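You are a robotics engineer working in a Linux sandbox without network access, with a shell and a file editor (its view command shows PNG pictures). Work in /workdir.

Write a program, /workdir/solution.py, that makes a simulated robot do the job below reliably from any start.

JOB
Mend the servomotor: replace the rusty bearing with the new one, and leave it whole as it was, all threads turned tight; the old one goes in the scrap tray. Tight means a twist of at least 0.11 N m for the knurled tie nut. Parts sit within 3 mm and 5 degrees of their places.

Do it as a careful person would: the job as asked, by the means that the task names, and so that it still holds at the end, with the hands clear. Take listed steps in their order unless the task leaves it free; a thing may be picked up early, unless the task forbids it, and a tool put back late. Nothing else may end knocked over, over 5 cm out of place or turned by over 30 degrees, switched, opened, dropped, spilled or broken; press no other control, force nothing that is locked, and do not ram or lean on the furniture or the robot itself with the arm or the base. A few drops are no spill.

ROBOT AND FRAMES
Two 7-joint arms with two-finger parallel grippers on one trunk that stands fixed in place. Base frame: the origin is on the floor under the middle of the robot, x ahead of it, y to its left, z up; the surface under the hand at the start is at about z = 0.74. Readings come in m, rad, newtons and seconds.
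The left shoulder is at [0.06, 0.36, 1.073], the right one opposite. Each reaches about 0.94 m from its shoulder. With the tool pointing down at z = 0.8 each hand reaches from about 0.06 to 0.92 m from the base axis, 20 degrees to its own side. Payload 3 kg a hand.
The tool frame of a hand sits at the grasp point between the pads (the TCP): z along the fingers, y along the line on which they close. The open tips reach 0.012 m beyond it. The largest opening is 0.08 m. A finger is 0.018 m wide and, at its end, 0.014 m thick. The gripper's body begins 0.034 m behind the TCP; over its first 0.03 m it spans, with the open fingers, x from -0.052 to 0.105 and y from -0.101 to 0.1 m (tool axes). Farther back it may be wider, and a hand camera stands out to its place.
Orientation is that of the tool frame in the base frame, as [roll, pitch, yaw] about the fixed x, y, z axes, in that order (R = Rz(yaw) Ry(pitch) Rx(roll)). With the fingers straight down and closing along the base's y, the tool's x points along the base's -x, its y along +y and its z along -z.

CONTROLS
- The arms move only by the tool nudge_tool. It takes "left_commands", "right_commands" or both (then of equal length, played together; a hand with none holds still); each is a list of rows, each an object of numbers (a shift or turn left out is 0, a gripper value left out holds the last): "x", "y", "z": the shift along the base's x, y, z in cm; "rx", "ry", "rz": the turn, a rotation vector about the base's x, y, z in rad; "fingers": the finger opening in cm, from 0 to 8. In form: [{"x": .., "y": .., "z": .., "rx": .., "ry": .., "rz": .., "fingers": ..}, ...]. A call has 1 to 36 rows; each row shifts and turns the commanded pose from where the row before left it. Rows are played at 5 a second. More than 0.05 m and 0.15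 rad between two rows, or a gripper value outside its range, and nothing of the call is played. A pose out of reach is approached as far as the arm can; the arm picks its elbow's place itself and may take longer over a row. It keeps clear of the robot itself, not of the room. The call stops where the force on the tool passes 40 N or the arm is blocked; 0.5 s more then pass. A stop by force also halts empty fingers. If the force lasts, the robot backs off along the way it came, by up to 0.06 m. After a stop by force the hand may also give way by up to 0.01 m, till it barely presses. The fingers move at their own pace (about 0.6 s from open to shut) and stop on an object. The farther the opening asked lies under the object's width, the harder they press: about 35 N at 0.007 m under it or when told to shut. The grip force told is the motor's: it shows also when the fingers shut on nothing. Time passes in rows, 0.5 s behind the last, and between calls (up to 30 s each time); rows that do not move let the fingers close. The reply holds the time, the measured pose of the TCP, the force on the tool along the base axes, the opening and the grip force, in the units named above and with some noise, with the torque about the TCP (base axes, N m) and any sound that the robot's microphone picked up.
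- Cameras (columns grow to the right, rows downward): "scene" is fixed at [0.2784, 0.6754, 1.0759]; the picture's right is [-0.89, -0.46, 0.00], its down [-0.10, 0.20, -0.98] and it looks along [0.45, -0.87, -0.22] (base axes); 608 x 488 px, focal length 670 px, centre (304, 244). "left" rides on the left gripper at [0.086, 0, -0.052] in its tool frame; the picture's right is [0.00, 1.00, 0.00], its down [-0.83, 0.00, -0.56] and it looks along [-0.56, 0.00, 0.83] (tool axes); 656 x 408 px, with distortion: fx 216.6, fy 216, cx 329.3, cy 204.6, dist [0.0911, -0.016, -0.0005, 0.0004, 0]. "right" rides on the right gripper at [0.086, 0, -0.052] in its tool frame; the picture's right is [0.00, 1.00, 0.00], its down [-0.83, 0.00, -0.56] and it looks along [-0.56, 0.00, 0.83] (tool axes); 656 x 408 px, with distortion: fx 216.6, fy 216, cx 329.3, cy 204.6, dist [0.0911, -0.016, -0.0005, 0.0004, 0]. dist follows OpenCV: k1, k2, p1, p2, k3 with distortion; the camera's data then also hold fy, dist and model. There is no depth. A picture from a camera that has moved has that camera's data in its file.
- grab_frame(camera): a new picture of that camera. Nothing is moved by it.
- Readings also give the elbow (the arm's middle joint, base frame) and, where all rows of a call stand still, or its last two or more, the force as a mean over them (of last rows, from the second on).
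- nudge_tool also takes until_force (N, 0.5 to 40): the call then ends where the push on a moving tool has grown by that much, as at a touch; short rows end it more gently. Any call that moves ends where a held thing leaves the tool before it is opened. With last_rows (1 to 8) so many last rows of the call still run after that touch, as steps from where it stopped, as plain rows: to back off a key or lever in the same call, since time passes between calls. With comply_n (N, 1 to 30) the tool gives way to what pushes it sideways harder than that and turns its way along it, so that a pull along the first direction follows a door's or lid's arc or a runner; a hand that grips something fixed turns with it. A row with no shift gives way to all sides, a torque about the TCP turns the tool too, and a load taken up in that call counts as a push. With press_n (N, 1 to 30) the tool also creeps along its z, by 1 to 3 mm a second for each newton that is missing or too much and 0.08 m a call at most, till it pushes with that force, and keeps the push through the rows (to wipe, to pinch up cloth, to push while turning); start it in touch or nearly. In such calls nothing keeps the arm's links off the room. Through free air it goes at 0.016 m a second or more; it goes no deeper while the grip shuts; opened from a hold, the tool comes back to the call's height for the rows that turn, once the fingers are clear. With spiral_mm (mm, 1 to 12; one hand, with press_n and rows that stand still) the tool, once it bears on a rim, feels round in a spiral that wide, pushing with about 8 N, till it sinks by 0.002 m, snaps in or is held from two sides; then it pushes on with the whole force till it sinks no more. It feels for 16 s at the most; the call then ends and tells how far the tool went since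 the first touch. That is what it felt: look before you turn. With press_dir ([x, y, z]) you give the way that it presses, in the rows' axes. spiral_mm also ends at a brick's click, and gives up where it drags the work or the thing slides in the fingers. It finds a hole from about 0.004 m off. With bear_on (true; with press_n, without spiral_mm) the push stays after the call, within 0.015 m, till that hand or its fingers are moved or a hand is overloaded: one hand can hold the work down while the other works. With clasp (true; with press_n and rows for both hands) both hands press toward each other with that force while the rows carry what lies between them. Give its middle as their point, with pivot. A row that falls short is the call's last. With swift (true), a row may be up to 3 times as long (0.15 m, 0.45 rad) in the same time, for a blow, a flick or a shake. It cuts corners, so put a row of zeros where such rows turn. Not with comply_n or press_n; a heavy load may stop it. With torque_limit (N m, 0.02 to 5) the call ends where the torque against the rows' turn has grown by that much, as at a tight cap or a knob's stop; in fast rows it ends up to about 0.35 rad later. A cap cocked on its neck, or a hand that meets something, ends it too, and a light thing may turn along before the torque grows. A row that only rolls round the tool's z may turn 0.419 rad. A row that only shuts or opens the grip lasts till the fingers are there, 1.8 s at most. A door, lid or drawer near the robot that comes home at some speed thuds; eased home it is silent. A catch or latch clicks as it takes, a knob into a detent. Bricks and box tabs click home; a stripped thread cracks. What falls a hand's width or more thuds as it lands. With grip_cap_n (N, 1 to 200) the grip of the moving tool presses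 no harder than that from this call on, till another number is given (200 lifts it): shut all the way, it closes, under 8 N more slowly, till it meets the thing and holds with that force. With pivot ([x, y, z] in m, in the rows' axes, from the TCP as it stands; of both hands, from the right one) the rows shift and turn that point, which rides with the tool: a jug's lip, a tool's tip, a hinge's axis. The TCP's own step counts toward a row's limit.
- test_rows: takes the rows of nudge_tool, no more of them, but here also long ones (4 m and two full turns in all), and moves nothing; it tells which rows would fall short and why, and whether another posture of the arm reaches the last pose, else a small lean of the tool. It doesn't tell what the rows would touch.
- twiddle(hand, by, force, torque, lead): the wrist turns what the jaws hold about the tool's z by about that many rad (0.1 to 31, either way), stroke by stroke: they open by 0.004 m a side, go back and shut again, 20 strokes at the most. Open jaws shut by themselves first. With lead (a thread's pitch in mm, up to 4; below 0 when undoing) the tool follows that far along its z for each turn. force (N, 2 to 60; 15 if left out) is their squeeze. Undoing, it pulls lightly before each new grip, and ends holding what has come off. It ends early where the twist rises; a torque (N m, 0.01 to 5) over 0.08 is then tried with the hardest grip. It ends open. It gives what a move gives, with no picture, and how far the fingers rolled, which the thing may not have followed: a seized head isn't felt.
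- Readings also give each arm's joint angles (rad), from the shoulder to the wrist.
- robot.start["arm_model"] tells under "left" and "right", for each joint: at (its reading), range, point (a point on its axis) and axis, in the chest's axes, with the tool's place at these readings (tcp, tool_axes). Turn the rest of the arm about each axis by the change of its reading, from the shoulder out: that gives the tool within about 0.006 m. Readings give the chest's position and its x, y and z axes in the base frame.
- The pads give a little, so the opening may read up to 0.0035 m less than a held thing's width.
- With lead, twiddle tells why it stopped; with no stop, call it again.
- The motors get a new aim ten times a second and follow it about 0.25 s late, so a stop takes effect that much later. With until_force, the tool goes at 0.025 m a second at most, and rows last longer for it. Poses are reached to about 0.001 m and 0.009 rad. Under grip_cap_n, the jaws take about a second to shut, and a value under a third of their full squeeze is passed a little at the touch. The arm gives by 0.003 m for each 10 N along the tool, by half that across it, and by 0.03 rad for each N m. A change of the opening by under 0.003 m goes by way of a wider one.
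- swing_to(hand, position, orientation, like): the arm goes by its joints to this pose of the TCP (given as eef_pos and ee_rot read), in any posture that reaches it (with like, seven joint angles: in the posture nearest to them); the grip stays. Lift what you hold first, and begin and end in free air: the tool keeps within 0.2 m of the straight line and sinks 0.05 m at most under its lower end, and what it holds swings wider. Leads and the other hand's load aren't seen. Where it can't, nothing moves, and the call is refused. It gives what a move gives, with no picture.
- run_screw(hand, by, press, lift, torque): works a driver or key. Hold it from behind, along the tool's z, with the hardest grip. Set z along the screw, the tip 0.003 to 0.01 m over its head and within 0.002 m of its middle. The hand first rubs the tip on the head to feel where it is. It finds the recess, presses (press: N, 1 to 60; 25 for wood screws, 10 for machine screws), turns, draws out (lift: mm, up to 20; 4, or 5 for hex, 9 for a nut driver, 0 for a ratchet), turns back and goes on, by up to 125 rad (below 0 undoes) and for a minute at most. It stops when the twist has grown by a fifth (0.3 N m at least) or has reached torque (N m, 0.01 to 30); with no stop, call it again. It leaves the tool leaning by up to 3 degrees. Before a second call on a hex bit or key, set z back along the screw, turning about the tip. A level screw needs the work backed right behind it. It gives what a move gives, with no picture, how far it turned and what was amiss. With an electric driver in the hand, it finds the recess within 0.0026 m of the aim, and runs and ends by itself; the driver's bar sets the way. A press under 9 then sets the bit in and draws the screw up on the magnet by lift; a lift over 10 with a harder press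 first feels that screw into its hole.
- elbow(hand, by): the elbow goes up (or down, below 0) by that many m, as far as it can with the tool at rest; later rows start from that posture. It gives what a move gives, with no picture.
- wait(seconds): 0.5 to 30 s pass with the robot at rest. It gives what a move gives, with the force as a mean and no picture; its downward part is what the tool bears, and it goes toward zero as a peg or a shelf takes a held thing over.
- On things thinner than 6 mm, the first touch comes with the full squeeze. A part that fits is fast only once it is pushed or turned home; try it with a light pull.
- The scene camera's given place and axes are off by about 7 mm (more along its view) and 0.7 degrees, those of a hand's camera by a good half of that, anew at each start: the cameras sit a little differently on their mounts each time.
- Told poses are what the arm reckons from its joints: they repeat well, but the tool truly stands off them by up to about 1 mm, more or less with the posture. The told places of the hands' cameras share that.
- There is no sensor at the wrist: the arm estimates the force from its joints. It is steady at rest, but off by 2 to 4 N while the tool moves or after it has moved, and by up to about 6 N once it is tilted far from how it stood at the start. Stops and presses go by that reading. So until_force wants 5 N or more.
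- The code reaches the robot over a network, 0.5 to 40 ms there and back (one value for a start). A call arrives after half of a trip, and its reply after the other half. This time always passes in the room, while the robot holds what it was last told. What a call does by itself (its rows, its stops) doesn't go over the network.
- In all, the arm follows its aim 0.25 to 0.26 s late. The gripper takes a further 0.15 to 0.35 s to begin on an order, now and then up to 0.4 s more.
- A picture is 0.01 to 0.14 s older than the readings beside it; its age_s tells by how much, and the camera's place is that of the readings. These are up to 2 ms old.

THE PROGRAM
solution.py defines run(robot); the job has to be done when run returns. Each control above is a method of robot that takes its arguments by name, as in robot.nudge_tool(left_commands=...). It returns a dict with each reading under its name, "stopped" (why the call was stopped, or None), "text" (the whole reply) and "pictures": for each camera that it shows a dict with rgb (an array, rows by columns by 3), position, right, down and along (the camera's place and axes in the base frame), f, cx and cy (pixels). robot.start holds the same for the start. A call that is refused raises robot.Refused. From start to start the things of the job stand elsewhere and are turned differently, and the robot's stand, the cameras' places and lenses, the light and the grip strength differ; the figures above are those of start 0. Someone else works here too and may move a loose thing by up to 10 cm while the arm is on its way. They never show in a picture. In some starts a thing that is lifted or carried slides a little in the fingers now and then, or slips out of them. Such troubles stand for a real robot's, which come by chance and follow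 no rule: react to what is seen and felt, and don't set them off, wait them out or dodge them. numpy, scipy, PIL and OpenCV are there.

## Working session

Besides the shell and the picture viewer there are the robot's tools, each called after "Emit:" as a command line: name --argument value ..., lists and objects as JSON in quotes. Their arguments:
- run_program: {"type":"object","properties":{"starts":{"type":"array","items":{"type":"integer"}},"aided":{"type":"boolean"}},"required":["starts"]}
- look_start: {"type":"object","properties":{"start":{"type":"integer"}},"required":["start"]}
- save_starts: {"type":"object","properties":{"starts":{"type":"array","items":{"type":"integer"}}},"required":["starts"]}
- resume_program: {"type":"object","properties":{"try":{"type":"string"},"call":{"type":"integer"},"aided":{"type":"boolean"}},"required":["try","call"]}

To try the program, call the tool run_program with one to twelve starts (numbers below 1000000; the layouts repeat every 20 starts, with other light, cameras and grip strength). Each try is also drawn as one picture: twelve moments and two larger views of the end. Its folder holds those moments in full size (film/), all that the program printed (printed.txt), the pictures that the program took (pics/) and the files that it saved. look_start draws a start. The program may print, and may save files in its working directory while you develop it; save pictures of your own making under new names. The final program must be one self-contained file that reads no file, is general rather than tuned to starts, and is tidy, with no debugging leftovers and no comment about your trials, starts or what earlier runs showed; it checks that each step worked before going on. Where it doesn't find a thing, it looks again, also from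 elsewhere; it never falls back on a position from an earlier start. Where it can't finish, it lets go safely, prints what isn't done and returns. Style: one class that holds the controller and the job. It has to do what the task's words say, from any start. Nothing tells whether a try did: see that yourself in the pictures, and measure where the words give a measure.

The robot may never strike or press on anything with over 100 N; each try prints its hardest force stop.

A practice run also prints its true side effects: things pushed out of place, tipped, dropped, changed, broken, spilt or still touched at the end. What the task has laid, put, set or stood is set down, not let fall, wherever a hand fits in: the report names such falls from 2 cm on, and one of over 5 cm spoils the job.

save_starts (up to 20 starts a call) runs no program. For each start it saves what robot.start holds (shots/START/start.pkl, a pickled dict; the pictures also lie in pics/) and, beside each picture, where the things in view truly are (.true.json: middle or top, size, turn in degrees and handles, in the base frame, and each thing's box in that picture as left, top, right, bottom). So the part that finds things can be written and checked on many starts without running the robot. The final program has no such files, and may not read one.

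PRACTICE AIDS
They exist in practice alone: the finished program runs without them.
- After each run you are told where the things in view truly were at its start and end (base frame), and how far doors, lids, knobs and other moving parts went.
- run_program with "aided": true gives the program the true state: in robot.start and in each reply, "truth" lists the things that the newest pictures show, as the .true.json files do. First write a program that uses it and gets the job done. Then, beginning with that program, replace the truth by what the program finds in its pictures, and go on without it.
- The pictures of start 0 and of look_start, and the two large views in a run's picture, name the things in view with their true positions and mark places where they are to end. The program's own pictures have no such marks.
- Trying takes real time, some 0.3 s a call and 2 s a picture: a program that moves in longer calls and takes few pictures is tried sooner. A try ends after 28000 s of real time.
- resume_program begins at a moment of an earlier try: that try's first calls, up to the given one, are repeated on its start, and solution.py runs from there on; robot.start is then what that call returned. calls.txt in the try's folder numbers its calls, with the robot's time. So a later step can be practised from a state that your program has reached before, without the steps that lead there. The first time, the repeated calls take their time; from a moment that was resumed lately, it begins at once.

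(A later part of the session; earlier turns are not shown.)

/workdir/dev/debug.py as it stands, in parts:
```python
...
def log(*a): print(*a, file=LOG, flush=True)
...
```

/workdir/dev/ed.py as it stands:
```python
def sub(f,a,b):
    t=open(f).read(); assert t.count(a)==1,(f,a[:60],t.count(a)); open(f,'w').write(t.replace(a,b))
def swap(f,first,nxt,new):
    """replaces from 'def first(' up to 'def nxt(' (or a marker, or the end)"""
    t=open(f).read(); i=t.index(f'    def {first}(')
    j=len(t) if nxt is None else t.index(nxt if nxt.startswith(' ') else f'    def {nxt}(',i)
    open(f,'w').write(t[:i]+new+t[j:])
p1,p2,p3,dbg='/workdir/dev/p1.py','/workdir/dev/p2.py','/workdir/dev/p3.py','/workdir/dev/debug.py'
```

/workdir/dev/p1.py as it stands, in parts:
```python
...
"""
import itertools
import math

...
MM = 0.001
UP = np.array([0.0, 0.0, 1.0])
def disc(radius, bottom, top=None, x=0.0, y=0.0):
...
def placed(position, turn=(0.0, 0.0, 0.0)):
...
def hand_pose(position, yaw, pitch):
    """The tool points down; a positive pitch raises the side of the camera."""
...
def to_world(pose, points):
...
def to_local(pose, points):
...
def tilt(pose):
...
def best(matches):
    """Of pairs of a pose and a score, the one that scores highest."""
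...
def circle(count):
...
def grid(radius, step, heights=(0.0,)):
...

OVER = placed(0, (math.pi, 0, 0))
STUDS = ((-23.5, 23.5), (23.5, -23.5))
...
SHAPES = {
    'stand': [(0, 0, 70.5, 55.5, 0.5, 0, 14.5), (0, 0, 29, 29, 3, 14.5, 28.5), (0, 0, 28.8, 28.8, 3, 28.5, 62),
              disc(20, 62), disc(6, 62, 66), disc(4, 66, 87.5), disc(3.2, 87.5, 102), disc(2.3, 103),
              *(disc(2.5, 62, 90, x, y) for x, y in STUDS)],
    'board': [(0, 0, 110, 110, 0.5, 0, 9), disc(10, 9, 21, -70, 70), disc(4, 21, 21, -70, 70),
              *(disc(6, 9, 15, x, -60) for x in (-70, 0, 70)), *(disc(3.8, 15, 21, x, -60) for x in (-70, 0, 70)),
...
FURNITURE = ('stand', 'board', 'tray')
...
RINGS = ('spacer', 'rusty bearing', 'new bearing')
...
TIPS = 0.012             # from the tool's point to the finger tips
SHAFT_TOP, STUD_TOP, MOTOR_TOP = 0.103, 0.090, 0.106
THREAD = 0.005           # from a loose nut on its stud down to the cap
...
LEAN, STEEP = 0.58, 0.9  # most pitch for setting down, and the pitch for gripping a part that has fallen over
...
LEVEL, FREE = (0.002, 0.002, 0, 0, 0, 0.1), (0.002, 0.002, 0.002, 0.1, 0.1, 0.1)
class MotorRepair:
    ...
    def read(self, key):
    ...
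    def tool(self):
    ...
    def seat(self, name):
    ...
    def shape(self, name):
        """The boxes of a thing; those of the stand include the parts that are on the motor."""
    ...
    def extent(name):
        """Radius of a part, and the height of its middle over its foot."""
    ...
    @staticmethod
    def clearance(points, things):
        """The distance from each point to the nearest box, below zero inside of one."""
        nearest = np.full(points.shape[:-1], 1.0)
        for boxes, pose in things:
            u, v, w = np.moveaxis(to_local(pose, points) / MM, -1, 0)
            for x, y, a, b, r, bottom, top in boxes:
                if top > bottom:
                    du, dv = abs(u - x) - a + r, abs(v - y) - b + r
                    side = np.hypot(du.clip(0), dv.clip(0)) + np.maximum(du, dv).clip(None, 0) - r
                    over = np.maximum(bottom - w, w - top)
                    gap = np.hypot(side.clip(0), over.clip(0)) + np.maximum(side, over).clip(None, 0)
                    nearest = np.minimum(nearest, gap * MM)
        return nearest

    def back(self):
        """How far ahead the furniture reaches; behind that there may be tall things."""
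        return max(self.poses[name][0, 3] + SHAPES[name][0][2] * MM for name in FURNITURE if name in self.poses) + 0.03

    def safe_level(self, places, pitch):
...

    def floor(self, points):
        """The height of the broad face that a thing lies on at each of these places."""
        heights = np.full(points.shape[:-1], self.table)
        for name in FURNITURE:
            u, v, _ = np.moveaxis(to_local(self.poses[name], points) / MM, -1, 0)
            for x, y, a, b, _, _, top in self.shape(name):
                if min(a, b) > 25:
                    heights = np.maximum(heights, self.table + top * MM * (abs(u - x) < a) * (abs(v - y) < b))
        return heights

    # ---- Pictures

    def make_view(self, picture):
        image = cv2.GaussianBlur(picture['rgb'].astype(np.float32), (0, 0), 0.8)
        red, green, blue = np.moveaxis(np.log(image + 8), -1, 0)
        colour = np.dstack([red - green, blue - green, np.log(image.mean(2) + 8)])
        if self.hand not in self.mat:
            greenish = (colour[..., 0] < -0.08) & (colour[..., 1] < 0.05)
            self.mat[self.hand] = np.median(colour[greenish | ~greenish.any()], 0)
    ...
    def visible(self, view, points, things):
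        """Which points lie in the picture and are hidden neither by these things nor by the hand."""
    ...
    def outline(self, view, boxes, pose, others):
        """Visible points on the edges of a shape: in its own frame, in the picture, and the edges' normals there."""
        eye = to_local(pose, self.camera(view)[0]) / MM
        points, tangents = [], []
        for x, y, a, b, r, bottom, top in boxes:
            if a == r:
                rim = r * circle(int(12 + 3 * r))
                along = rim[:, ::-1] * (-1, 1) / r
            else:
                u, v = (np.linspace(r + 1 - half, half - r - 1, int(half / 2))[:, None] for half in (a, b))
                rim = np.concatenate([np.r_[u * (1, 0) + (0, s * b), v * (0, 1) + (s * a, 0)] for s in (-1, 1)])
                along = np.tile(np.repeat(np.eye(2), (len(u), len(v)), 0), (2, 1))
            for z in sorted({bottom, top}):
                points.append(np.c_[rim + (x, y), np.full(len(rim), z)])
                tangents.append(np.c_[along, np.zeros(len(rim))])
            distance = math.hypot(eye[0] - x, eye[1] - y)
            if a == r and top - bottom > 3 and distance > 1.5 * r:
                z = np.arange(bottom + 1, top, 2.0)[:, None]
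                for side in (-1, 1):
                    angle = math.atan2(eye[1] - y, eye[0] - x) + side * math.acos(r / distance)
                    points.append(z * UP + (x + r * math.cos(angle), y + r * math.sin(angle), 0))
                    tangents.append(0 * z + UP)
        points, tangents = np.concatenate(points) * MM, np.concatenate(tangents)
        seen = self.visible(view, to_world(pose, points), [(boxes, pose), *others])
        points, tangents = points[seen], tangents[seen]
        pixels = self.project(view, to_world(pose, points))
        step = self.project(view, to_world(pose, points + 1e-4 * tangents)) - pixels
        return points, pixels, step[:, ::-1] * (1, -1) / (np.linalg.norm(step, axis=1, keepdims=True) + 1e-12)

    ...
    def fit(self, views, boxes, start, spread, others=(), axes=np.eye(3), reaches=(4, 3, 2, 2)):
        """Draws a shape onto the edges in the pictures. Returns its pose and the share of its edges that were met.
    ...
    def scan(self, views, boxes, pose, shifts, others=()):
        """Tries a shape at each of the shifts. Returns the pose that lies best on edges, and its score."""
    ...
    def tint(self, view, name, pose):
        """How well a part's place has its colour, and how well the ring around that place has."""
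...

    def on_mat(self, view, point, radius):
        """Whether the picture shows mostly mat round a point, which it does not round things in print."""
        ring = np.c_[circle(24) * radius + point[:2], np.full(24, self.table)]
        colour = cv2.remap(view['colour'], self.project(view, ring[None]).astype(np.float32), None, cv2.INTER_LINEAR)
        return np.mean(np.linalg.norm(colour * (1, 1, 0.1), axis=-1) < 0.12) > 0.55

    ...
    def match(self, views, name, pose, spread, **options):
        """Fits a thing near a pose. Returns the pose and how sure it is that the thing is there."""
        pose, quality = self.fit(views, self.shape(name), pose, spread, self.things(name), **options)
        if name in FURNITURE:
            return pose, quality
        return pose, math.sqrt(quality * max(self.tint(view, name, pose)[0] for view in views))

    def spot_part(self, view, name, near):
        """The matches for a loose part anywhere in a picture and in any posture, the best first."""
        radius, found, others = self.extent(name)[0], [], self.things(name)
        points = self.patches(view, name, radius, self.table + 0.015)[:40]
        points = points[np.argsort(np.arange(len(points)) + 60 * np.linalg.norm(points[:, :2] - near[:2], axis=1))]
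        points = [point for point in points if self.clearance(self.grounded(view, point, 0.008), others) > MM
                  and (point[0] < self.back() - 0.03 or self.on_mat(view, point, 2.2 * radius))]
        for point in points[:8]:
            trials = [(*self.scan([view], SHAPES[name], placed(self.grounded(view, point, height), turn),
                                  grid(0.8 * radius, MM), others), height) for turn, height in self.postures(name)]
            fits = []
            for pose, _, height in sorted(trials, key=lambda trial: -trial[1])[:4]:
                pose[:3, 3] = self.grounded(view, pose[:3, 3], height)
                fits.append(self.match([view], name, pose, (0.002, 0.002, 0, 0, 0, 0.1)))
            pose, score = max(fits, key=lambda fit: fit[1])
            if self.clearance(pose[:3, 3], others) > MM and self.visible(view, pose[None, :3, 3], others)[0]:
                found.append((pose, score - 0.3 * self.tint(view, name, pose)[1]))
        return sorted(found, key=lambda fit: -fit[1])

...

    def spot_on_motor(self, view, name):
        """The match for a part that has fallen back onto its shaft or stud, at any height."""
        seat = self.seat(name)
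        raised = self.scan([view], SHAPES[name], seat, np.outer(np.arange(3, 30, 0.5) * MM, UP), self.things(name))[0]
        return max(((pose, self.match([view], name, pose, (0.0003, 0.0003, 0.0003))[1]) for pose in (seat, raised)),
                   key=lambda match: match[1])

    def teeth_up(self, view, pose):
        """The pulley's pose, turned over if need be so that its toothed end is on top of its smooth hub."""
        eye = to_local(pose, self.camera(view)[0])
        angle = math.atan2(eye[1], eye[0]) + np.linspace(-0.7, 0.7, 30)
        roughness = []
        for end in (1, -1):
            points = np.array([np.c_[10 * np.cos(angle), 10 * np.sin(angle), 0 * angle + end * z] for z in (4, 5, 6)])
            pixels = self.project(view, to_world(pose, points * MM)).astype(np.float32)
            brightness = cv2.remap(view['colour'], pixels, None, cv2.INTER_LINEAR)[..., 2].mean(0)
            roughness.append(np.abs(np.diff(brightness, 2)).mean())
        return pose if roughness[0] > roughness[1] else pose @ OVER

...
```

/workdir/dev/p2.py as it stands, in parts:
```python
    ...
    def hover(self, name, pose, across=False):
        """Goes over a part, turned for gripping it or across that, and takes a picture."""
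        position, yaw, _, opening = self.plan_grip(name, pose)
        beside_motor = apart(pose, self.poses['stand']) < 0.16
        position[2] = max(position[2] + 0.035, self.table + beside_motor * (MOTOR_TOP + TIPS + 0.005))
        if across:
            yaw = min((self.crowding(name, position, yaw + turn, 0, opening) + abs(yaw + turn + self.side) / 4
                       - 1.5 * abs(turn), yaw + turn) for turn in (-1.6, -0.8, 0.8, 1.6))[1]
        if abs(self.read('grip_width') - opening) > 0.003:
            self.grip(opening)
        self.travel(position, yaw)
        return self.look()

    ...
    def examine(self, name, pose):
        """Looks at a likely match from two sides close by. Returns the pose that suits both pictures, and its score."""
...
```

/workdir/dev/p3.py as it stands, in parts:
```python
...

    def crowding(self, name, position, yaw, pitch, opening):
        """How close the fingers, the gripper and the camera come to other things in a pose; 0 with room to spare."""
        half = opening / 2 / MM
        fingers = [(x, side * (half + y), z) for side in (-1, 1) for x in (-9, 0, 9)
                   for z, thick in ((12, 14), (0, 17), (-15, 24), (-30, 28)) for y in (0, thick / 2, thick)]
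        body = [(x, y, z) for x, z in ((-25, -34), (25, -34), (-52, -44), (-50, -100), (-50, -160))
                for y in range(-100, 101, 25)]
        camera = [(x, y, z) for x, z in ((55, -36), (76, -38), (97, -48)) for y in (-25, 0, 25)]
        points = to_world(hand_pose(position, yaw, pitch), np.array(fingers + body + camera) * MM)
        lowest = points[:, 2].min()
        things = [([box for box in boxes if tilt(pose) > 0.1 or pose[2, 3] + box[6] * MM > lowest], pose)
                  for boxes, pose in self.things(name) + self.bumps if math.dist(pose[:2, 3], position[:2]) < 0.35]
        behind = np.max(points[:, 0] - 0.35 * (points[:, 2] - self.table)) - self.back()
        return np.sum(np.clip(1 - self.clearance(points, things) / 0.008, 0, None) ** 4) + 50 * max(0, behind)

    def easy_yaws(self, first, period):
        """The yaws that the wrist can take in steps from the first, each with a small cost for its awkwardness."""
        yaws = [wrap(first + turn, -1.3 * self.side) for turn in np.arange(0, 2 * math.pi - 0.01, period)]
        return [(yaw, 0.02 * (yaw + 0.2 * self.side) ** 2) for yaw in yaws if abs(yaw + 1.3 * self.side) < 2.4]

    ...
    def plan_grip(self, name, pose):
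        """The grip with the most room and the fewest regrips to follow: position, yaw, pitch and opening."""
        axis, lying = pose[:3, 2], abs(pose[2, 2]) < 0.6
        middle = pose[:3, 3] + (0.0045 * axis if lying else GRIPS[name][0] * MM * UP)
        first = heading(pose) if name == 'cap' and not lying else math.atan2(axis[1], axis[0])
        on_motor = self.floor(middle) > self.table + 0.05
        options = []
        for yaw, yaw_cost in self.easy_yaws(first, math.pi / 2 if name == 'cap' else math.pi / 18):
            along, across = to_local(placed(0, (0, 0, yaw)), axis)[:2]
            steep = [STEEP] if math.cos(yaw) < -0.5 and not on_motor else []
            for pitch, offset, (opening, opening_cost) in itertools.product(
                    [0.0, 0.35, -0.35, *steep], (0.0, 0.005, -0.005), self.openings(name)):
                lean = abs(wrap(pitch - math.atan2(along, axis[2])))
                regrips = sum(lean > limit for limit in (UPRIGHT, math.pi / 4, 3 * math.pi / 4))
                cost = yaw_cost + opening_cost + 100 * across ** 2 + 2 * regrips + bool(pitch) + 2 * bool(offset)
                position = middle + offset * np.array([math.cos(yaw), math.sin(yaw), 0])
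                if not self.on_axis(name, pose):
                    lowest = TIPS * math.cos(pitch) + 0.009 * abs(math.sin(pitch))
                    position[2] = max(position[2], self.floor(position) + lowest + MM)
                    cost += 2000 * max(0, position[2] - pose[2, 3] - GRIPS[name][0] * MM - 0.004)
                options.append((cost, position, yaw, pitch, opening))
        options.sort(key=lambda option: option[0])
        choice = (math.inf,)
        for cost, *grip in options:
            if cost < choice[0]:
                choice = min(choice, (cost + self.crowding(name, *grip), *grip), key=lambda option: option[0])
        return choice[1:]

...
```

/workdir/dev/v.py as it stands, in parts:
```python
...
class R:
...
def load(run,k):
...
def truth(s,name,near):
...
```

```bash
cd /workdir; for p in p1 p2 p3; do cp dev/$p.py dev/$p.bak; done; cat > /tmp/e.py <<'E'
exec(open('/workdir/dev/ed.py').read())
sub(p1,"import itertools\n","import functools\nimport itertools\n")
sub(p1,"""OVER = placed(0,""",'''@functools.lru_cache(maxsize=1000)
def rims(box):
    """Points on the lower and the upper rim of a box, in mm, and the direction of the rim at each."""
    x, y, a, b, r, bottom, top = box
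    if a == r:
        rim = r * circle(int(12 + 3 * r))
        along = rim[:, ::-1] * (-1, 1) / r
    else:
        u, v = (np.linspace(r + 1 - half, half - r - 1, int(half / 2))[:, None] for half in (a, b))
        rim = np.concatenate([np.r_[u * (1, 0) + (0, s * b), v * (0, 1) + (s * a, 0)] for s in (-1, 1)])
        along = np.tile(np.repeat(np.eye(2), (len(u), len(v)), 0), (2, 1))
    levels = sorted({bottom, top})
    return (np.concatenate([np.c_[rim + (x, y), np.full(len(rim), z)] for z in levels]),
            np.tile(np.c_[along, np.zeros(len(rim))], (len(levels), 1)))


def rim_points(things):
    return np.concatenate([np.empty((0, 3)), *(to_world(pose, MM * np.concatenate([rims(box)[0] for box in boxes]))
                                               for boxes, pose in things if boxes)])


def hand_shape(opening):
    """The fingers, the body with its plug, the wrist and the camera, in the frame of the tool."""
    half = round(opening / 2 / MM, 1)
    fingers = [(0, side * (half + b), a, b, 0, bottom, top) for side in (-1, 1)
               for a, b, bottom, top in ((9, 7.5, 5, 12), (9, 9, -4, 5), (9, 12, -15, -4), (10, 14, -34, -15))]
    return [*fingers, (0, 0, 25, 101, 5, -45, -34), (0, 0, 33, 101, 5, -100, -45), (-26, 0, 26, 24, 2, -100, -44),
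            disc(50, -170, -100), (66, 0, 16, 25, 2, -90, -37), (93, 0, 12, 25, 2, -90, -45)]


OVER = placed(0,''')
sub(p1,"""              *(disc(2.5, 62, 90, x, y) for x, y in STUDS)],""","""              *(disc(2.5, 62, 90, x, y) for x, y in STUDS), *((x, 0, 9.5, 14, 0.5, 14.5, 24) for x in (-38.5, 38.5))],""")
t=open(p1).read()
i=t.index("        for x, y, a, b, r, bottom, top in boxes:\n            if a == r:\n                rim")
j=t.index("            distance = math.hypot(eye[0] - x")
t=t[:i]+"""        for box in boxes:
            x, y, a, _, r, bottom, top = box
            points.append(rims(box)[0])
            tangents.append(rims(box)[1])
"""+t[j:]
open(p1,'w').write(t)
swap(p3,'crowding','easy_yaws','''    def crowding(self, name, position, yaw, pitch, opening):
        """How close the hand comes to other things in a pose; 0 with room to spare."""
        hand = [(hand_shape(opening), hand_pose(position, yaw, pitch))]
        points = rim_points(hand)
        lowest = points[:, 2].min()
        things = [([box for box in boxes if tilt(pose) > 0.1 or pose[2, 3] + box[6] * MM > lowest], pose)
                  for boxes, pose in self.things(name) + self.bumps if math.dist(pose[:2, 3], position[:2]) < 0.35]
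        gaps = np.r_[self.clearance(points, things), self.clearance(rim_points(things), hand)]
        behind = np.max(points[:, 0] - 0.35 * (points[:, 2] - self.table)) - self.back()
        return 0.3 * np.sum(np.clip(1 - gaps / 0.008, 0, None) ** 4) + 50 * max(0, behind)

''')
E
python /tmp/e.py; sed -n '/def outline/,/def nearest_edges/p' dev/p1.py
cat > dev/t_plan.py <<'E'
exec(open('dev/v.py').read())
import re,time
old={}; exec(''.join(open(f'/workdir/dev/{p}.bak').read() for p in ('p1','p2','p3')),old)
for run in sys.argv[1:]:
    L=open(f'runs/{run}/log.txt').read().split('\n'); k=None; seen=set()
    for l in L:
        if l.startswith('LOOK'): k=int(l.split()[1][1:4])
        m=re.match(r'(?:   MATCH find|## FOUND) (.*?) (?:q=\S+ )?\[(.*?)\] h=(\S+) t=(\d+)',l) 
        m2=re.match(r'## STEP (take_off|scrap) (.*)',l)
        if m and int(m[4])<8: name=m[1]; pose=placed(np.array(m[2].split(),float)*MM,(0,0,math.radians(float(m[3])))); s,v=load(run,k)
        elif m2: name=m2[2]; s,v=load(run,k+1); pose=s.seat(name)
        else: continue
        key=(name,tuple((pose[:2,3]*200).round()))
        if key in seen: continue
        seen.add(key)
        r=R(); r.start=s.state; o=old['MotorRepair'](r); o.__dict__.update(s.__dict__)
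        t=time.time(); a=s.plan_grip(name,pose); t=time.time()-t; b=o.plan_grip(name,pose)
        f=lambda g:f'{((g[0]-pose[:3,3])*1000).round()} {np.degrees(g[1:3]).round()} {g[3]*1000:.0f} c={s.crowding(name,*g):.2f}'
        print(run,k,name,(to_local(s.poses['stand'],pose[:3,3])*1000).round(),'|',f(a),'| old',f(b) if f(a)!=f(b) else 'same',f'{t:.1f}s')
E
python dev/t_plan.py 022_start4 022_start9 022_start0
```

```text
    def outline(self, view, boxes, pose, others):
        """Visible points on the edges of a shape: in its own frame, in the picture, and the edges' normals there."""
        eye = to_local(pose, self.camera(view)[0]) / MM
        points, tangents = [], []
        for box in boxes:
            x, y, a, _, r, bottom, top = box
            points.append(rims(box)[0])
            tangents.append(rims(box)[1])
            distance = math.hypot(eye[0] - x, eye[1] - y)
            if a == r and top - bottom > 3 and distance > 1.5 * r:
                z = np.arange(bottom + 1, top, 2.0)[:, None]
                for side in (-1, 1):
                    angle = math.atan2(eye[1] - y, eye[0] - x) + side * math.acos(r / distance)
                    points.append(z * UP + (x + r * math.cos(angle), y + r * math.sin(angle), 0))
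                    tangents.append(0 * z + UP)
        points, tangents = np.concatenate(points) * MM, np.concatenate(tangents)
        seen = self.visible(view, to_world(pose, points), [(boxes, pose), *others])
        points, tangents = points[seen], tangents[seen]
        pixels = self.project(view, to_world(pose, points))
        step = self.project(view, to_world(pose, points + 1e-4 * tangents)) - pixels
        return points, pixels, step[:, ::-1] * (1, -1) / (np.linalg.norm(step, axis=1, keepdims=True) + 1e-12)

    @staticmethod
    def nearest_edges(view, pixels, normals, reach):
022_start4 12 pulley [ 0.  0. 97.] | [0. 0. 6.] [-10.   0.] 33 c=0.01 | old same 0.0s
022_start4 15 first nut [-23.  23.  92.] | [0. 0. 7.] [-10.   0.] 30 c=0.01 | old same 0.0s
022_start4 19 first nut [260. 158.  18.] | [0. 0. 7.] [-10.   0.] 30 c=0.00 | old same 0.0s
022_start4 19 second nut [ 24. -24.  92.] | [0. 0. 7.] [-10.   0.] 30 c=0.01 | old same 0.0s
022_start4 24 second nut [301. 121.  18.] | [0. 0. 7.] [-10.   0.] 30 c=0.00 | old same 0.0s
022_start4 24 cap [ 0.  0. 72.] | [0. 0. 6.] [-43.   0.] 71 c=0.02 | old same 0.0s
022_start4 27 spacer [ 0.  0. 76.] | [ 0.  0. 10.] [-10.   0.] 29 c=0.00 | old same 0.0s
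022_start4 35 spacer [59. 40. 19.] | [ 0.  0. 10.] [-90.   0.] 29 c=0.00 | old same 0.1s
022_start4 36 spacer [58. 40. 19.] | [ 0.  0. 10.] [-90.   0.] 29 c=0.01 | old same 0.1s
022_start4 38 rusty bearing [ 0.  0. 70.] | [0. 0. 6.] [10.  0.] 35 c=0.01 | old same 0.0s
022_start4 42 rusty bearing [-40. -72.   3.] | [ 2. -4. 10.] [120.   0.] 35 c=3.41 | old [ 3. -4. 10.] [130.   0.] 35 c=6.12 0.5s
022_start9 12 pulley [ 0.  0. 97.] | [0. 0. 6.] [10.  0.] 33 c=0.01 | old same 0.0s
022_start9 16 pulley [161. -11.   9.] | [0. 0. 6.] [-10.   0.] 33 c=0.00 | old same 0.0s
022_start9 16 first nut [-24.  23.  92.] | [0. 0. 7.] [0. 0.] 30 c=0.01 | old same 0.0s
022_start9 20 first nut [107.  -7.   9.] | [0. 0. 7.] [-50.   0.] 30 c=0.00 | old [0. 0. 7.] [-60.   0.] 30 c=0.00 0.1s
022_start9 20 second nut [ 24. -23.  92.] | [0. 0. 7.] [0. 0.] 30 c=0.01 | old same 0.0s
022_start9 23 cap [ 0.  0. 72.] | [0. 0. 6.] [4. 0.] 71 c=0.02 | old same 0.0s
022_start9 28 cap [249. -96.  19.] | [0. 0. 6.] [-22.   0.] 71 c=0.00 | old same 0.0s
022_start9 28 spacer [ 0.  0. 76.] | [ 0.  0. 10.] [0. 0.] 29 c=0.00 | old same 0.0s
022_start9 32 spacer [59.  2. 18.] | [ 0.  0. 11.] [-80. -20.] 29 c=1.53 | old [ 0.  0. 10.] [-90.   0.] 29 c=14.70 0.7s
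022_start0 12 pulley [ 0.  0. 97.] | [0. 0. 6.] [10.  0.] 33 c=0.01 | old same 0.0s
022_start0 15 first nut [-23.  24.  92.] | [0. 0. 7.] [0. 0.] 30 c=0.01 | old same 0.0s
022_start0 20 first nut [306.  15.  18.] | [0. 0. 7.] [-10.   0.] 30 c=0.00 | old same 0.0s
022_start0 20 second nut [ 24. -23.  92.] | [0. 0. 7.] [0. 0.] 30 c=0.01 | old same 0.0s
022_start0 24 second nut [264. -35.  18.] | [0. 0. 7.] [-10.   0.] 30 c=0.00 | old same 0.0s
022_start0 24 cap [ 0.  0. 72.] | [0. 0. 6.] [2. 0.] 71 c=0.02 | old same 0.0s
022_start0 27 spacer [ 0.  0. 76.] | [ 0.  0. 10.] [0. 0.] 29 c=0.00 | old same 0.0s
022_start0 31 spacer [152.  27.   2.] | [ 0. -5. 11.] [-90.   0.] 29 c=0.25 | old same 0.4s
022_start0 31 rusty bearing [ 0.  0. 70.] | [0. 0. 6.] [10.  0.] 35 c=0.01 | old same 0.0s
022_start0 35 new bearing [201.  57.  19.] | [0. 0. 6.] [0. 0.] 35 c=0.00 | old same 0.0s
022_start0 41 cap [224. -62.  19.] | [0. 0. 6.] [1. 0.] 71 c=0.00 | old same 0.0s
022_start0 47 first nut [279.  16.  19.] | [0. 0. 7.] [-40.   0.] 30 c=0.01 | old same 0.1s
022_start0 54 pulley [236.  21.  18.] | [0. 0. 6.] [-10.   0.] 33 c=0.00 | old same 0.0s
```

```bash
cd /workdir; cat > dev/t_map.py <<'E'
exec(open('dev/v.py').read())
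s,v=load('022_start9',28); s.poses={k:p for k,p in s.poses.items() if k in FURNITURE}; st=s.poses['stand']
def gap(name,position,yaw,pitch,opening):
    hand=[(hand_shape(opening),hand_pose(position,yaw,pitch))]; points=rim_points(hand); th=s.things(name)
    return min(s.clearance(points,th).min(),s.clearance(rim_points(th),hand).min())*1000
for name,fitted in (('spacer',{'rusty bearing'}),('first nut',{'rusty bearing','spacer','cap','second nut'})):
    s.fitted=fitted; r,h=s.extent(name); print(name)
    for y in range(0,90,10):
        row=''
        for x in range(0,100,10):
            p=to_world(st,np.array([-x,-y,0.])*MM); f=float(s.floor(p)); pose=placed((*p[:2],f+h))
            ring=p*(1,1,0)+np.c_[circle(16)*r,np.full(16,f+.002)]
            if s.clearance(ring,s.things(name)).min()<0: row+='         .'; continue
            g=s.plan_grip(name,pose); row+=f'{gap(name,*g):6.1f}/{math.degrees(g[2]):3.0f}'
        print(f'{y:3d}',row)
E
time python dev/t_map.py
```

```text
spacer
  0    1.2/  0         .   1.2/  0         .         .         .  -1.9/ 52  -0.6/-20  -1.2/ 20   0.4/  0
 10          .   1.2/  0   1.2/  0         .         .         .  -1.7/-20   0.3/ 20  -1.8/ 20   3.0/ 20
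 20    1.2/  0   1.2/  0   1.2/  0         .         .         .   1.0/-20   1.0/ 20  -0.9/ 20   3.8/ 20
 30          .         .         .         .   1.0/-20   1.0/-20   1.0/-20   0.3/  0   0.2/ 20   1.8/  0
 40   -1.3/-20   1.0/-20   1.0/-20   1.0/-20   1.0/-20   1.2/  0   1.2/  0   1.2/  0   0.2/ 20   1.0/  0
 50    0.8/-20   1.0/-20   1.0/-20   1.0/-20   1.2/  0   1.2/  0   1.2/  0   1.2/  0   1.8/ 20   3.2/  0
 60          .         .         .         .         .         .         .         .   5.3/  0   8.6/  0
 70    0.2/-20   0.2/-20   0.2/-20   0.2/-20   0.2/ 20   2.1/  0   4.2/  0   6.5/  0   6.4/  0   9.8/  0
 80    3.0/  0   3.2/  0   3.8/  0   4.4/  0   1.1/  0   3.5/  0   8.2/  0   9.9/  0  16.4/  0  12.8/  0
first nut
  0    3.5/  0         .   3.5/  0         .         .         .  -2.1/-20  -0.8/-20  -6.6/-20   0.2/  0
 10          .   3.5/  0   3.6/  0         .         .         .  -0.1/ 20   2.6/ 20  -6.6/-20  -0.2/  0
 20    3.5/  0   3.5/  0   5.0/  0         .         .         .   2.6/-20   2.6/-20  -6.6/-20   0.7/ 20
 30          .         .         .         .   1.2/-20   1.4/-20   2.6/-20   2.6/-20  -6.0/ 20   1.8/  0
 40   -7.2/-20   0.0/-20   1.5/-20   2.4/-20   2.5/-20   2.6/-20   2.6/-20   2.6/ 20  -1.4/  0   0.9/  0
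 50   -2.7/-20   2.7/-20   2.6/-20   2.6/-20   2.6/-20   2.6/-20   2.6/ 20  -1.0/  0  -0.3/  0   3.1/  0
 60          .         .         .         .         .         .         .         .   5.2/  0   8.6/  0
 70    0.2/-20   0.2/-20   0.2/-20   0.2/-20   0.2/-20   1.0/-20   4.0/  0   6.5/  0   6.4/  0   9.8/  0
 80    4.3/-20   3.0/  0   3.6/  0   3.6/  0   1.1/  0   3.4/  0   5.4/  0   9.7/  0  16.4/  0  12.6/  0
real	0m59.624s
user	0m59.778s
sys	0m0.030s
```

```bash
cd /workdir; cat dev/t_ex.py; ls runs | wc -l; ls runs/0[12]*/v*_sightings.pkl runs/0[12]*/v*_search.pkl 2>/dev/null | wc -l; df -h /workdir | tail -1
```

```text
exec(open('/workdir/dev/v.py').read())
import re,time
np.set_printoptions(suppress=True,precision=2)
def pairs(runs):
    for d in runs:
        run=os.path.basename(d); looks=[]
        for l in open(d+'/log.txt'):
            if l.startswith('LOOK'): looks.append(int(l.split()[1][1:4]))
            if l.startswith('## FOUND'): yield run,looks[-2],looks[-1],re.match(r'## FOUND ([a-z ]+) \[',l)[1]
def ex(run,a,b,name,lean=True):
    s,v=load(run,b); _,u=load(run,a); t=truth(s,name,s.tool()[:3,3]); near=np.array(t['centre']); views=[u,v]
    g=[p for w in views for p,_ in s.spot_part(w,name,near)+[s.spot_on_motor(w,name)] if np.linalg.norm(p[:2,3]-near[:2])<.02]
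    p,q=best(s.match(views,name,x,FREE) for x in g)
    if p is None: print(run,a,b,name,'none'); return
    t0=time.time(); p2,q2=s.spot_leaning(views,name,p) if lean else (p,q)
    print(run[9:],b,name,'true',t['tilt'],f'| q={q:.2f} t={math.degrees(tilt(p)):.0f} e={np.linalg.norm(p[:3,3]-near)*1000:.1f} | q={q2:.2f} t={math.degrees(tilt(p2)):.0f} e={np.linalg.norm(p2[:3,3]-near)*1000:.1f}',f'{time.time()-t0:.1f}s',flush=True)
if __name__=='__main__':
    for a in (('020_start19',37,38,'new bearing'),('020_start14',37,41,'new bearing'),('020_start2',41,42,'cap'),('020_start12',48,49,'cap')): ex(*a)
    for a in list(pairs(sorted(glob.glob('runs/020_start*'))))[::3]: ex(*a)
68
342
/dev/vda        252G  3.9G   78G   5% /
```

```bash
cd /workdir; cat > /tmp/e.py <<'E'
exec(open('/workdir/dev/ed.py').read())
sub(p1,"""def hand_shape(opening):""",'''def beside(u, v, box):
    """How far places are outside of a box as seen from above, in mm; below zero within it."""
    x, y, a, b, r = box[:5]
    du, dv = abs(u - x) - a + r, abs(v - y) - b + r
    return np.hypot(du.clip(0), dv.clip(0)) + np.maximum(du, dv).clip(None, 0) - r


def hand_shape(opening):''')
swap(p1,'clearance','back','''    def clearance(points, things):
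        """The distance from each point to the nearest box, below zero inside of one."""
        nearest = np.full(points.shape[:-1], 1.0)
        for boxes, pose in things:
            u, v, w = np.moveaxis(to_local(pose, points) / MM, -1, 0)
            for *box, bottom, top in boxes:
                if top > bottom:
                    side, over = beside(u, v, box), np.maximum(bottom - w, w - top)
                    gap = np.hypot(side.clip(0), over.clip(0)) + np.maximum(side, over).clip(None, 0)
                    nearest = np.minimum(nearest, gap * MM)
        return nearest

    def has_room(self, name, pose, shifts=np.zeros(3)):
        """Whether a part in this pose would be outside of all other things, at each of the shifts."""
        ring = to_world(pose, np.c_[0.75 * self.extent(name)[0] * circle(12), np.zeros(12)])
        return self.clearance(ring + shifts[..., None, :], self.things(name)).min(-1) > -MM

''')
swap(p1,'floor','    # ---- Pictures','''    def floor(self, points):
        """The height of the face that a part would lie on at each of these places."""
        heights = np.full(points.shape[:-1], self.table)
        for name in FURNITURE:
            u, v, _ = np.moveaxis(to_local(self.poses[name], points) / MM, -1, 0)
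            for *box, bottom, top in self.shape(name):
                if top > bottom and min(box[2:4]) > 5:
                    heights = np.maximum(heights, self.table + top * MM * (beside(u, v, box) < 0))
        return heights

''')
sub(p1,"""        return pose, math.sqrt(quality * max(self.tint(view, name, pose)[0] for view in views))""",
"""        tint = max(self.tint(view, name, pose)[0] for view in views)
        return pose, math.sqrt(quality * tint) * self.has_room(name, pose)""")
sub(p1,"""            pose, score = max(fits, key=lambda fit: fit[1])
            if self.clearance(pose[:3, 3], others) > MM and self.visible(view, pose[None, :3, 3], others)[0]:
""","""            pose, score = best(fits)
            if self.visible(view, rim_points([(SHAPES[name][:1], pose)]), others).mean() > 0.4:
""")
swap(p1,'spot_on_motor','teeth_up','''    def spot_on_motor(self, view, name):
        """The match for a part that has fallen onto the motor: on its top face, or at any height on its own axis."""
        boxes, seat = SHAPES[name], self.seat(name)
        raised = self.scan([view], boxes, seat, np.outer(np.arange(3, 30, 0.5) * MM, UP), self.things(name))[0]
        matches = [(pose, self.match([view], name, pose, [0.0003] * 3)[1]) for pose in (seat, raised)]
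        top, shifts = self.poses['stand'] @ placed(UP * (MOTOR_FACE + self.extent(name)[1])), grid(0.032, MM)
        shifts = shifts[self.has_room(name, top, shifts)]
        if name in RINGS and len(shifts):
            matches.append(self.match([view], name, self.scan([view], boxes, top, shifts)[0], LEVEL))
        return best(matches)

''')
sub(p1,"SHAFT_TOP, STUD_TOP, MOTOR_TOP = 0.103, 0.090, 0.106","MOTOR_FACE, STUD_TOP, SHAFT_TOP, MOTOR_TOP = 0.062, 0.090, 0.103, 0.106")
sub(p3,"""                    position[2] = max(position[2], self.floor(position) + lowest + MM)
""","""                    position[2] = max(position[2], floor + lowest + MM)
""")
sub(p3,"""            steep = [STEEP] if""","""            tips = middle + np.outer((1, -1), (-math.sin(yaw), math.cos(yaw), 0)) * (self.extent(name)[0] + 0.003)
            floor = self.floor(tips).max()
            steep = [STEEP] if""")
sub(p3,"[0.0, 0.35, -0.35, *steep]","[0.0, 0.35, -0.35, 0.55, -0.55, *steep]")
sub(p3,"+ bool(pitch) + 2 * bool(offset)","+ min(2, 3 * abs(pitch)) + 2 * bool(offset)")
E
python /tmp/e.py
cat > dev/t_sp.py <<'E'
exec(open('dev/v.py').read())
import re,time
np.set_printoptions(suppress=True,precision=2)
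def each(run,names,tags=('sightings','search')):
    name=None
    for l in open(f'runs/{run}/log.txt'):
        if l.startswith('## search'): name=l[10:].strip()
        if l.startswith('## FOUND'): name=None
        if l.startswith('LOOK') and name in names and l.strip().endswith(tags): yield name,int(l.split()[1][1:4])
if __name__=='__main__':
  for run in sys.argv[1:]:
    for name,k in list(each(run,RINGS+('cap',)))[:14]:
        s,v=load(run,k); t0=time.time(); m=s.spot_part(v,name,s.lost[name][:3,3])[:3]+[s.spot_on_motor(v,name)]; m.sort(key=lambda m:-m[1])
        t=truth(s,name,s.tool()[:3,3]); out=''
        for p,q in m:
            ok=t and math.dist(t['centre'][:2],p[:2,3])<.008
            if q>.4 or ok: out+=f' TRUE {q:.2f} dz={(p[2,3]-t["centre"][2])*1000:.0f};' if ok else f" {q:.2f} {(to_local(s.poses['stand'],p[:3,3])*1000).round().astype(int)} t{math.degrees(tilt(p)):.0f};"
        print(run[9:],k,name,'inview' if t else '',out,f'{time.time()-t0:.1f}s',flush=True)
E
python dev/t_sp.py 022_start1 022_start14 > /tmp/o1 & python dev/t_sp.py 022_start6 022_start4 022_start9 > /tmp/o2; wait; cat /tmp/o1 /tmp/o2
```

```text
1 27 spacer inview  TRUE 0.84 dz=0; 0.52 [-34  10  32] t90; 0.52 [331 191  24] t0; 0.52 [332 191  24] t0; 1.0s
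1 28 spacer inview  TRUE 0.89 dz=0; 0.47 [ -28 -110    8] t90; 0.44 [290 -47   8] t90; 0.43 [46  2 32] t90; 0.9s
14 25 cap inview  TRUE 0.90 dz=-0; 0.59 [ 265 -206   29] t90; 6.9s
14 32 rusty bearing inview  TRUE 0.83 dz=1; 1.0s
14 38 new bearing inview  TRUE 0.83 dz=1; 0.58 [342  -5  24] t0; 0.57 [507  95  11] t90; 0.48 [ 9 -6 65] t0; 1.3s
14 41 new bearing inview  TRUE 0.78 dz=1; 0.61 [ -5 318  11] t90; 0.51 [ 271 -201   11] t90; 0.49 [-7 13 65] t0; 1.4s
14 42 new bearing inview  TRUE 0.86 dz=1; 0.56 [344  -4  24] t0; 0.49 [ 28 -24  73] t90; 1.3s
14 43 new bearing inview  TRUE 0.85 dz=1; 0.49 [340  -7  24] t0; 0.43 [ 4 -7 65] t0; 1.4s
14 44 new bearing inview  TRUE 0.59 dz=9; 0.57 [11  2 65] t0; 0.56 [344   1  24] t0; 0.43 [ 29 -21  73] t90; 1.3s
14 47 new bearing inview  TRUE 0.60 dz=1; 0.53 [-6  3 65] t0; 0.42 [-25   3  73] t90; 1.4s
6 23 cap inview  TRUE 0.87 dz=-2; TRUE 0.46 dz=15; 6.9s
6 30 spacer inview  TRUE 0.81 dz=-1; 0.58 [ -1 -20  70] t90; 0.50 [ 231 -300   29] t90; 0.9s
6 37 new bearing inview  TRUE 0.65 dz=0; 0.53 [ 230 -296   24] t0; 0.47 [-2 -6 65] t0; 1.3s
6 40 new bearing inview  0.55 [ 231 -295   24] t0; 0.49 [ 1 -6 65] t0; 0.45 [ 17 -19  73] t90; 0.44 [ 23 -15  73] t90; 1.4s
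6 43 new bearing inview  0.54 [-16  17  73] t90; 0.44 [ 0  0 69] t0; 1.4s
6 46 new bearing inview  0.56 [-3  8 65] t0; 0.45 [45 10 35] t90; 0.43 [ 231 -297   24] t0; 0.41 [26 -2 73] t90; 1.4s
4 29 spacer inview  TRUE 0.72 dz=-1; 0.61 [-45  -2  32] t90; 0.43 [-27 -14  70] t90; 0.42 [15 27 70] t90; 0.9s
4 33 spacer inview  TRUE 0.75 dz=-2; 0.52 [345 117  24] t0; 0.51 [  19 -112    8] t90; 0.45 [ 4 12 65] t0; 0.9s
4 40 rusty bearing inview  TRUE 0.83 dz=-0; 1.1s
9 26 cap inview  TRUE 0.87 dz=-1; 0.60 [ 206 -268   29] t90; 5.8s
9 30 spacer inview  TRUE 0.70 dz=-2; 0.50 [ 338 -153   24] t0; 0.47 [-23  26  70] t90; 0.8s
```

```bash
cd /workdir; cat > /tmp/e.py <<'E'
exec(open('/workdir/dev/ed.py').read())
sub(p1,"""        return self.clearance(ring + shifts[..., None, :], self.things(name)).min(-1) > -MM""",
"""        return self.clearance(np.r_[ring, ring + 0.003 * UP] + shifts[..., None, :], self.things(name)).min(-1) > -MM""")
E
python /tmp/e.py
cat > dev/t_ex.py <<'E'
exec(open('/workdir/dev/v.py').read())
import re,time
np.set_printoptions(suppress=True,precision=2)
def exams(run):
    looks=[]
    for l in open(f'runs/{run}/log.txt'):
        if l.startswith('LOOK'): looks.append(l.split()[1])
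        m=re.match(r'## EXAM ([a-z ]+) q=(\S+) \[(.*?)\] h=(\S+) t=(\d+)',l)
        if m and looks[-2].endswith('hover'): yield int(looks[-2][1:4]),int(looks[-1][1:4]),m[1],float(m[2]),np.array(m[3].split(),float)*MM
def ex(run,a,b,name,q0,p0):
    s,v=load(run,b); _,u=load(run,a); it=iter((u,v)); s.hover=lambda *a:next(it)
    t0=time.time(); p,q=s.examine(name,placed(p0)); t=truth(s,name,p[:3,3]); e=t and np.linalg.norm(p[:3,3]-t['centre'])*1000
    nov=[round(s.novelty(w,name,p),2) for w in (u,v)] if hasattr(s,'novelty') else ''
    print(run[9:],b,name,f'was {q0} now {q:.2f}',nov,(to_local(s.poses['stand'],p[:3,3])*1000).round().astype(int),f't={math.degrees(tilt(p)):.0f}',f"TRUE e={e:.1f} t={t['tilt']}" if t and e<10 else 'false',f'{time.time()-t0:.1f}s',flush=True)
if __name__=='__main__':
    for run in sys.argv[1:]:
        seen=[]
        for a in exams(run):
            if sum(np.linalg.norm(a[-1]-p)<.004 for p in seen)<2: seen.append(a[-1]); ex(run,*a)
E
python dev/t_ex.py 022_start1 022_start14 022_start0 022_start5 > /tmp/o1 & python dev/t_ex.py 022_start6 022_start4 022_start9 022_start7 022_start17 > /tmp/o2; wait; cat /tmp/o1 /tmp/o2
```

```text
1 19 first nut was 0.78 now 0.78  [54 79  8] t=87 TRUE e=0.8 t=90 4.5s
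1 30 spacer was 0.68 now 0.68  [32  9 32] t=88 false 3.2s
1 33 spacer was 0.73 now 0.77  [45 10 32] t=93 false 3.4s
1 51 spacer was 0.59 now 0.60  [38 11 36] t=57 false 3.4s
14 19 first nut was 0.78 now 0.78  [228  44  18] t=0 TRUE e=1.8 t=0 4.2s
14 23 second nut was 0.84 now 0.84  [119 -20   9] t=1 TRUE e=1.5 t=0 4.4s
14 27 cap was 0.79 now 0.79  [244 -62  19] t=0 TRUE e=0.4 t=0 8.1s
14 34 rusty bearing was 0.82 now 0.82  [-168 -138    3] t=1 TRUE e=1.8 t=0 3.3s
14 40 new bearing was 0.57 now 0.57  [515  93  10] t=84 false 4.8s
14 46 new bearing was 0.54 now 0.57  [ 21 -24  73] t=90 false 4.9s
14 49 new bearing was 0.65 now 0.60  [35  7 35] t=94 false 4.8s
14 52 new bearing was 0.7 now 0.62  [34  8 35] t=90 false 4.7s
0 20 first nut was 0.77 now 0.77  [306  15  18] t=1 TRUE e=0.5 t=0 4.3s
0 24 second nut was 0.75 now 0.75  [264 -35  18] t=2 TRUE e=0.5 t=0 4.4s
0 31 spacer was 0.85 now 0.85  [152  27   2] t=2 TRUE e=1.6 t=180 3.2s
0 47 first nut was 0.75 now 0.76  [279  16  19] t=0 TRUE e=0.8 t=0 3.9s
5 16 pulley was 0.79 now 0.79  [201  -1  18] t=1 TRUE e=1.0 t=0 3.0s
5 50 pulley was 0.82 now 0.82  [130 -11   9] t=179 TRUE e=0.9 t=180 3.3s
5 53 pulley was 0.82 now 0.82  [121  52   9] t=179 TRUE e=1.3 t=180 3.4s
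5 56 pulley was 0.73 now 0.73  [100 221  10] t=90 TRUE e=1.0 t=90 3.4s
5 59 pulley was 0.79 now 0.79  [ 99 226   9] t=1 TRUE e=0.8 t=0 3.4s
6 25 cap was 0.77 now 0.77  [ 1  0 72] t=0 TRUE e=1.8 t=0 18.7s
6 32 spacer was 0.85 now 0.85  [125 -67   2] t=1 TRUE e=1.3 t=0 3.3s
6 39 new bearing was 0.68 now 0.65  [ 115 -106   10] t=43 TRUE e=0.6 t=43 4.7s
6 42 new bearing was 0.48 now 0.48  [ 14 -19  73] t=96 false 4.8s
6 45 new bearing was 0.55 now 0.55  [-7  6 69] t=47 false 4.6s
6 48 new bearing was 0.74 now 0.76  [46  5 35] t=102 false 4.8s
6 50 new bearing was 0.67 now 0.68  [44 -6 34] t=88 false 4.9s
6 52 new bearing was 0.69 now 0.68  [44 -9 35] t=89 false 4.9s
4 19 first nut was 0.79 now 0.79  [260 158  18] t=0 TRUE e=0.9 t=0 4.1s
4 24 second nut was 0.77 now 0.77  [301 121  18] t=0 TRUE e=0.8 t=0 3.9s
4 31 spacer was 0.71 now 0.71  [ 0  1 76] t=4 TRUE e=0.8 t=0 3.1s
4 35 spacer was 0.8 now 0.80  [59 40 19] t=2 TRUE e=1.4 t=180 3.2s
4 42 rusty bearing was 0.85 now 0.85  [-40 -72   3] t=1 TRUE e=1.0 t=0 3.5s
9 16 pulley was 0.78 now 0.78  [161 -11   9] t=2 TRUE e=1.2 t=0 3.0s
9 20 first nut was 0.83 now 0.83  [107  -7   9] t=0 TRUE e=0.7 t=0 4.1s
9 28 cap was 0.76 now 0.76  [249 -96  19] t=0 TRUE e=1.4 t=0 11.4s
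9 32 spacer was 0.81 now 0.81  [59  2 18] t=2 TRUE e=1.2 t=0 3.4s
7 16 pulley was 0.77 now 0.77  [  44 -247   18] t=1 TRUE e=0.2 t=0 2.9s
7 20 first nut was 0.76 now 0.76  [  55 -149   20] t=177 TRUE e=2.3 t=180 4.4s
7 30 spacer was 0.72 now 0.72  [ 0  0 76] t=5 TRUE e=0.6 t=0 3.1s
7 34 spacer was 0.71 now 0.71  [ 1  0 76] t=4 TRUE e=0.8 t=0 3.1s
7 38 spacer was 0.85 now 0.86  [  68 -126    3] t=1 TRUE e=1.2 t=0 3.1s
7 42 rusty bearing was 0.71 now 0.71  [ 0  0 70] t=2 TRUE e=1.1 t=0 3.5s
7 46 new bearing was 0.11 now 0.10  [  45 -199   19] t=0 false 1.5s
7 49 new bearing was 0.8 now 0.80  [  48 -173   12] t=0 TRUE e=1.1 t=180 4.6s
7 61 first nut was 0.69 now 0.69  [174 -20   8] t=90 TRUE e=1.4 t=90 3.9s
7 64 first nut was 0.81 now 0.81  [172 -18   9] t=1 TRUE e=0.7 t=0 4.0s
17 25 cap was 0.79 now 0.79  [ 49 -76  20] t=18 TRUE e=1.3 t=18 15.7s
17 38 spacer was 0.56 now 0.54  [ 0  0 75] t=3 false 2.8s
17 40 spacer was 0.75 now 0.75  [102 -18   8] t=90 TRUE e=0.7 t=90 3.3s
17 43 spacer was 0.77 now 0.77  [-110  154    8] t=90 TRUE e=0.6 t=90 3.2s
17 46 spacer was 0.79 now 0.79  [-114  158    4] t=1 TRUE e=0.2 t=0 3.2s
17 50 spacer was 0.61 now 0.61  [ 0  0 76] t=30 TRUE e=0.8 t=0 2.9s
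17 53 spacer was 0.8 now 0.80  [-116  153    3] t=1 TRUE e=0.4 t=0 3.1s
17 65 second nut was 0.8 now 0.80  [ 184 -139   19] t=1 TRUE e=0.7 t=0 4.2s
```

```bash
cd /workdir; cat > /tmp/e.py <<'E'
exec(open('/workdir/dev/ed.py').read())
sub(p1,"    def on_mat(self",'''    def novelty(self, view, name, pose):
        """The share of a part's edges in a picture that are not the edges of other things as well."""
        others = self.things(name)
        _, pixels, normals = self.outline(view, SHAPES[name], pose, others)
        shared = np.zeros(len(pixels), bool)
        for thing in others:
            _, known, across = self.outline(view, *thing, others)
            step = pixels[:, None] - known
            shared |= np.any((abs(normals @ across.T) > 0.9) & (abs(np.sum(step * across, 2)) < 2)
                             & (np.linalg.norm(step, axis=2) < 8), 1)
        return 1 - shared.sum() / max(1, len(shared))

    def on_mat(self''')
E
python /tmp/e.py
python dev/t_ex.py 022_start1 022_start14 022_start17  > /tmp/o1 & python dev/t_ex.py 022_start6 022_start4  022_start7  > /tmp/o2; wait; cat /tmp/o1 /tmp/o2 | sed 's/np.float64//g' | grep -v '(1.0), (1.0)'
```

```text
1 30 spacer was 0.68 now 0.68 [(0.38), (1.0)] [32  9 32] t=88 false 3.0s
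1 33 spacer was 0.73 now 0.77 [(0.37), (1.0)] [45 10 32] t=93 false 3.2s
1 51 spacer was 0.59 now 0.60 [(0.7), (0.28)] [38 11 36] t=57 false 3.3s
14 19 first nut was 0.78 now 0.78 [(0.83), (0.93)] [228  44  18] t=0 TRUE e=1.8 t=0 4.2s
14 27 cap was 0.79 now 0.79 [(1.0), (0.97)] [244 -62  19] t=0 TRUE e=0.4 t=0 8.2s
14 46 new bearing was 0.54 now 0.57 [(0.17), (0.75)] [ 21 -24  73] t=90 false 5.0s
14 49 new bearing was 0.65 now 0.60 [(0.33), (0.87)] [35  7 35] t=94 false 4.9s
14 52 new bearing was 0.7 now 0.62 [(0.26), (0.84)] [34  8 35] t=90 false 4.7s
17 25 cap was 0.79 now 0.79 [(0.91), (1.0)] [ 49 -76  20] t=18 TRUE e=1.3 t=18 16.0s
17 38 spacer was 0.56 now 0.54 [(0.14), (0.16)] [ 0  0 75] t=3 false 3.0s
17 50 spacer was 0.61 now 0.61 [(0.08), (0.14)] [ 0  0 76] t=30 TRUE e=0.8 t=0 3.2s
6 25 cap was 0.77 now 0.77 [(0.7), (0.66)] [ 1  0 72] t=0 TRUE e=1.8 t=0 18.2s
6 32 spacer was 0.85 now 0.85 [(0.95), (0.94)] [125 -67   2] t=1 TRUE e=1.3 t=0 3.1s
6 39 new bearing was 0.68 now 0.65 [(0.94), (0.99)] [ 115 -106   10] t=43 TRUE e=0.6 t=43 4.9s
6 42 new bearing was 0.48 now 0.48 [(0.63), (0.59)] [ 14 -19  73] t=96 false 5.0s
6 45 new bearing was 0.55 now 0.55 [(0.43), (0.46)] [-7  6 69] t=47 false 4.6s
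6 48 new bearing was 0.74 now 0.76 [(0.23), (0.35)] [46  5 35] t=102 false 5.0s
6 50 new bearing was 0.67 now 0.68 [(0.22), (0.79)] [44 -6 34] t=88 false 5.1s
6 52 new bearing was 0.69 now 0.68 [(0.24), (0.82)] [44 -9 35] t=89 false 5.1s
4 31 spacer was 0.71 now 0.71 [(0.66), (0.58)] [ 0  1 76] t=4 TRUE e=0.8 t=0 3.3s
4 35 spacer was 0.8 now 0.80 [(0.93), (1.0)] [59 40 19] t=2 TRUE e=1.4 t=180 3.4s
4 42 rusty bearing was 0.85 now 0.85 [(1.0), (0.94)] [-40 -72   3] t=1 TRUE e=1.0 t=0 3.7s
7 20 first nut was 0.76 now 0.76 [(0.85), (0.87)] [  55 -149   20] t=177 TRUE e=2.3 t=180 4.5s
7 30 spacer was 0.72 now 0.72 [(0.52), (0.53)] [ 0  0 76] t=5 TRUE e=0.6 t=0 3.3s
7 34 spacer was 0.71 now 0.71 [(0.57), (0.54)] [ 1  0 76] t=4 TRUE e=0.8 t=0 3.1s
7 42 rusty bearing was 0.71 now 0.71 [(0.55), (0.58)] [ 0  0 70] t=2 TRUE e=1.1 t=0 3.8s
7 46 new bearing was 0.11 now 0.10 [(0.57), (0.59)] [  45 -199   19] t=0 false 1.6s
7 49 new bearing was 0.8 now 0.80 [(1.0), (0.95)] [  48 -173   12] t=0 TRUE e=1.1 t=180 4.8s
```

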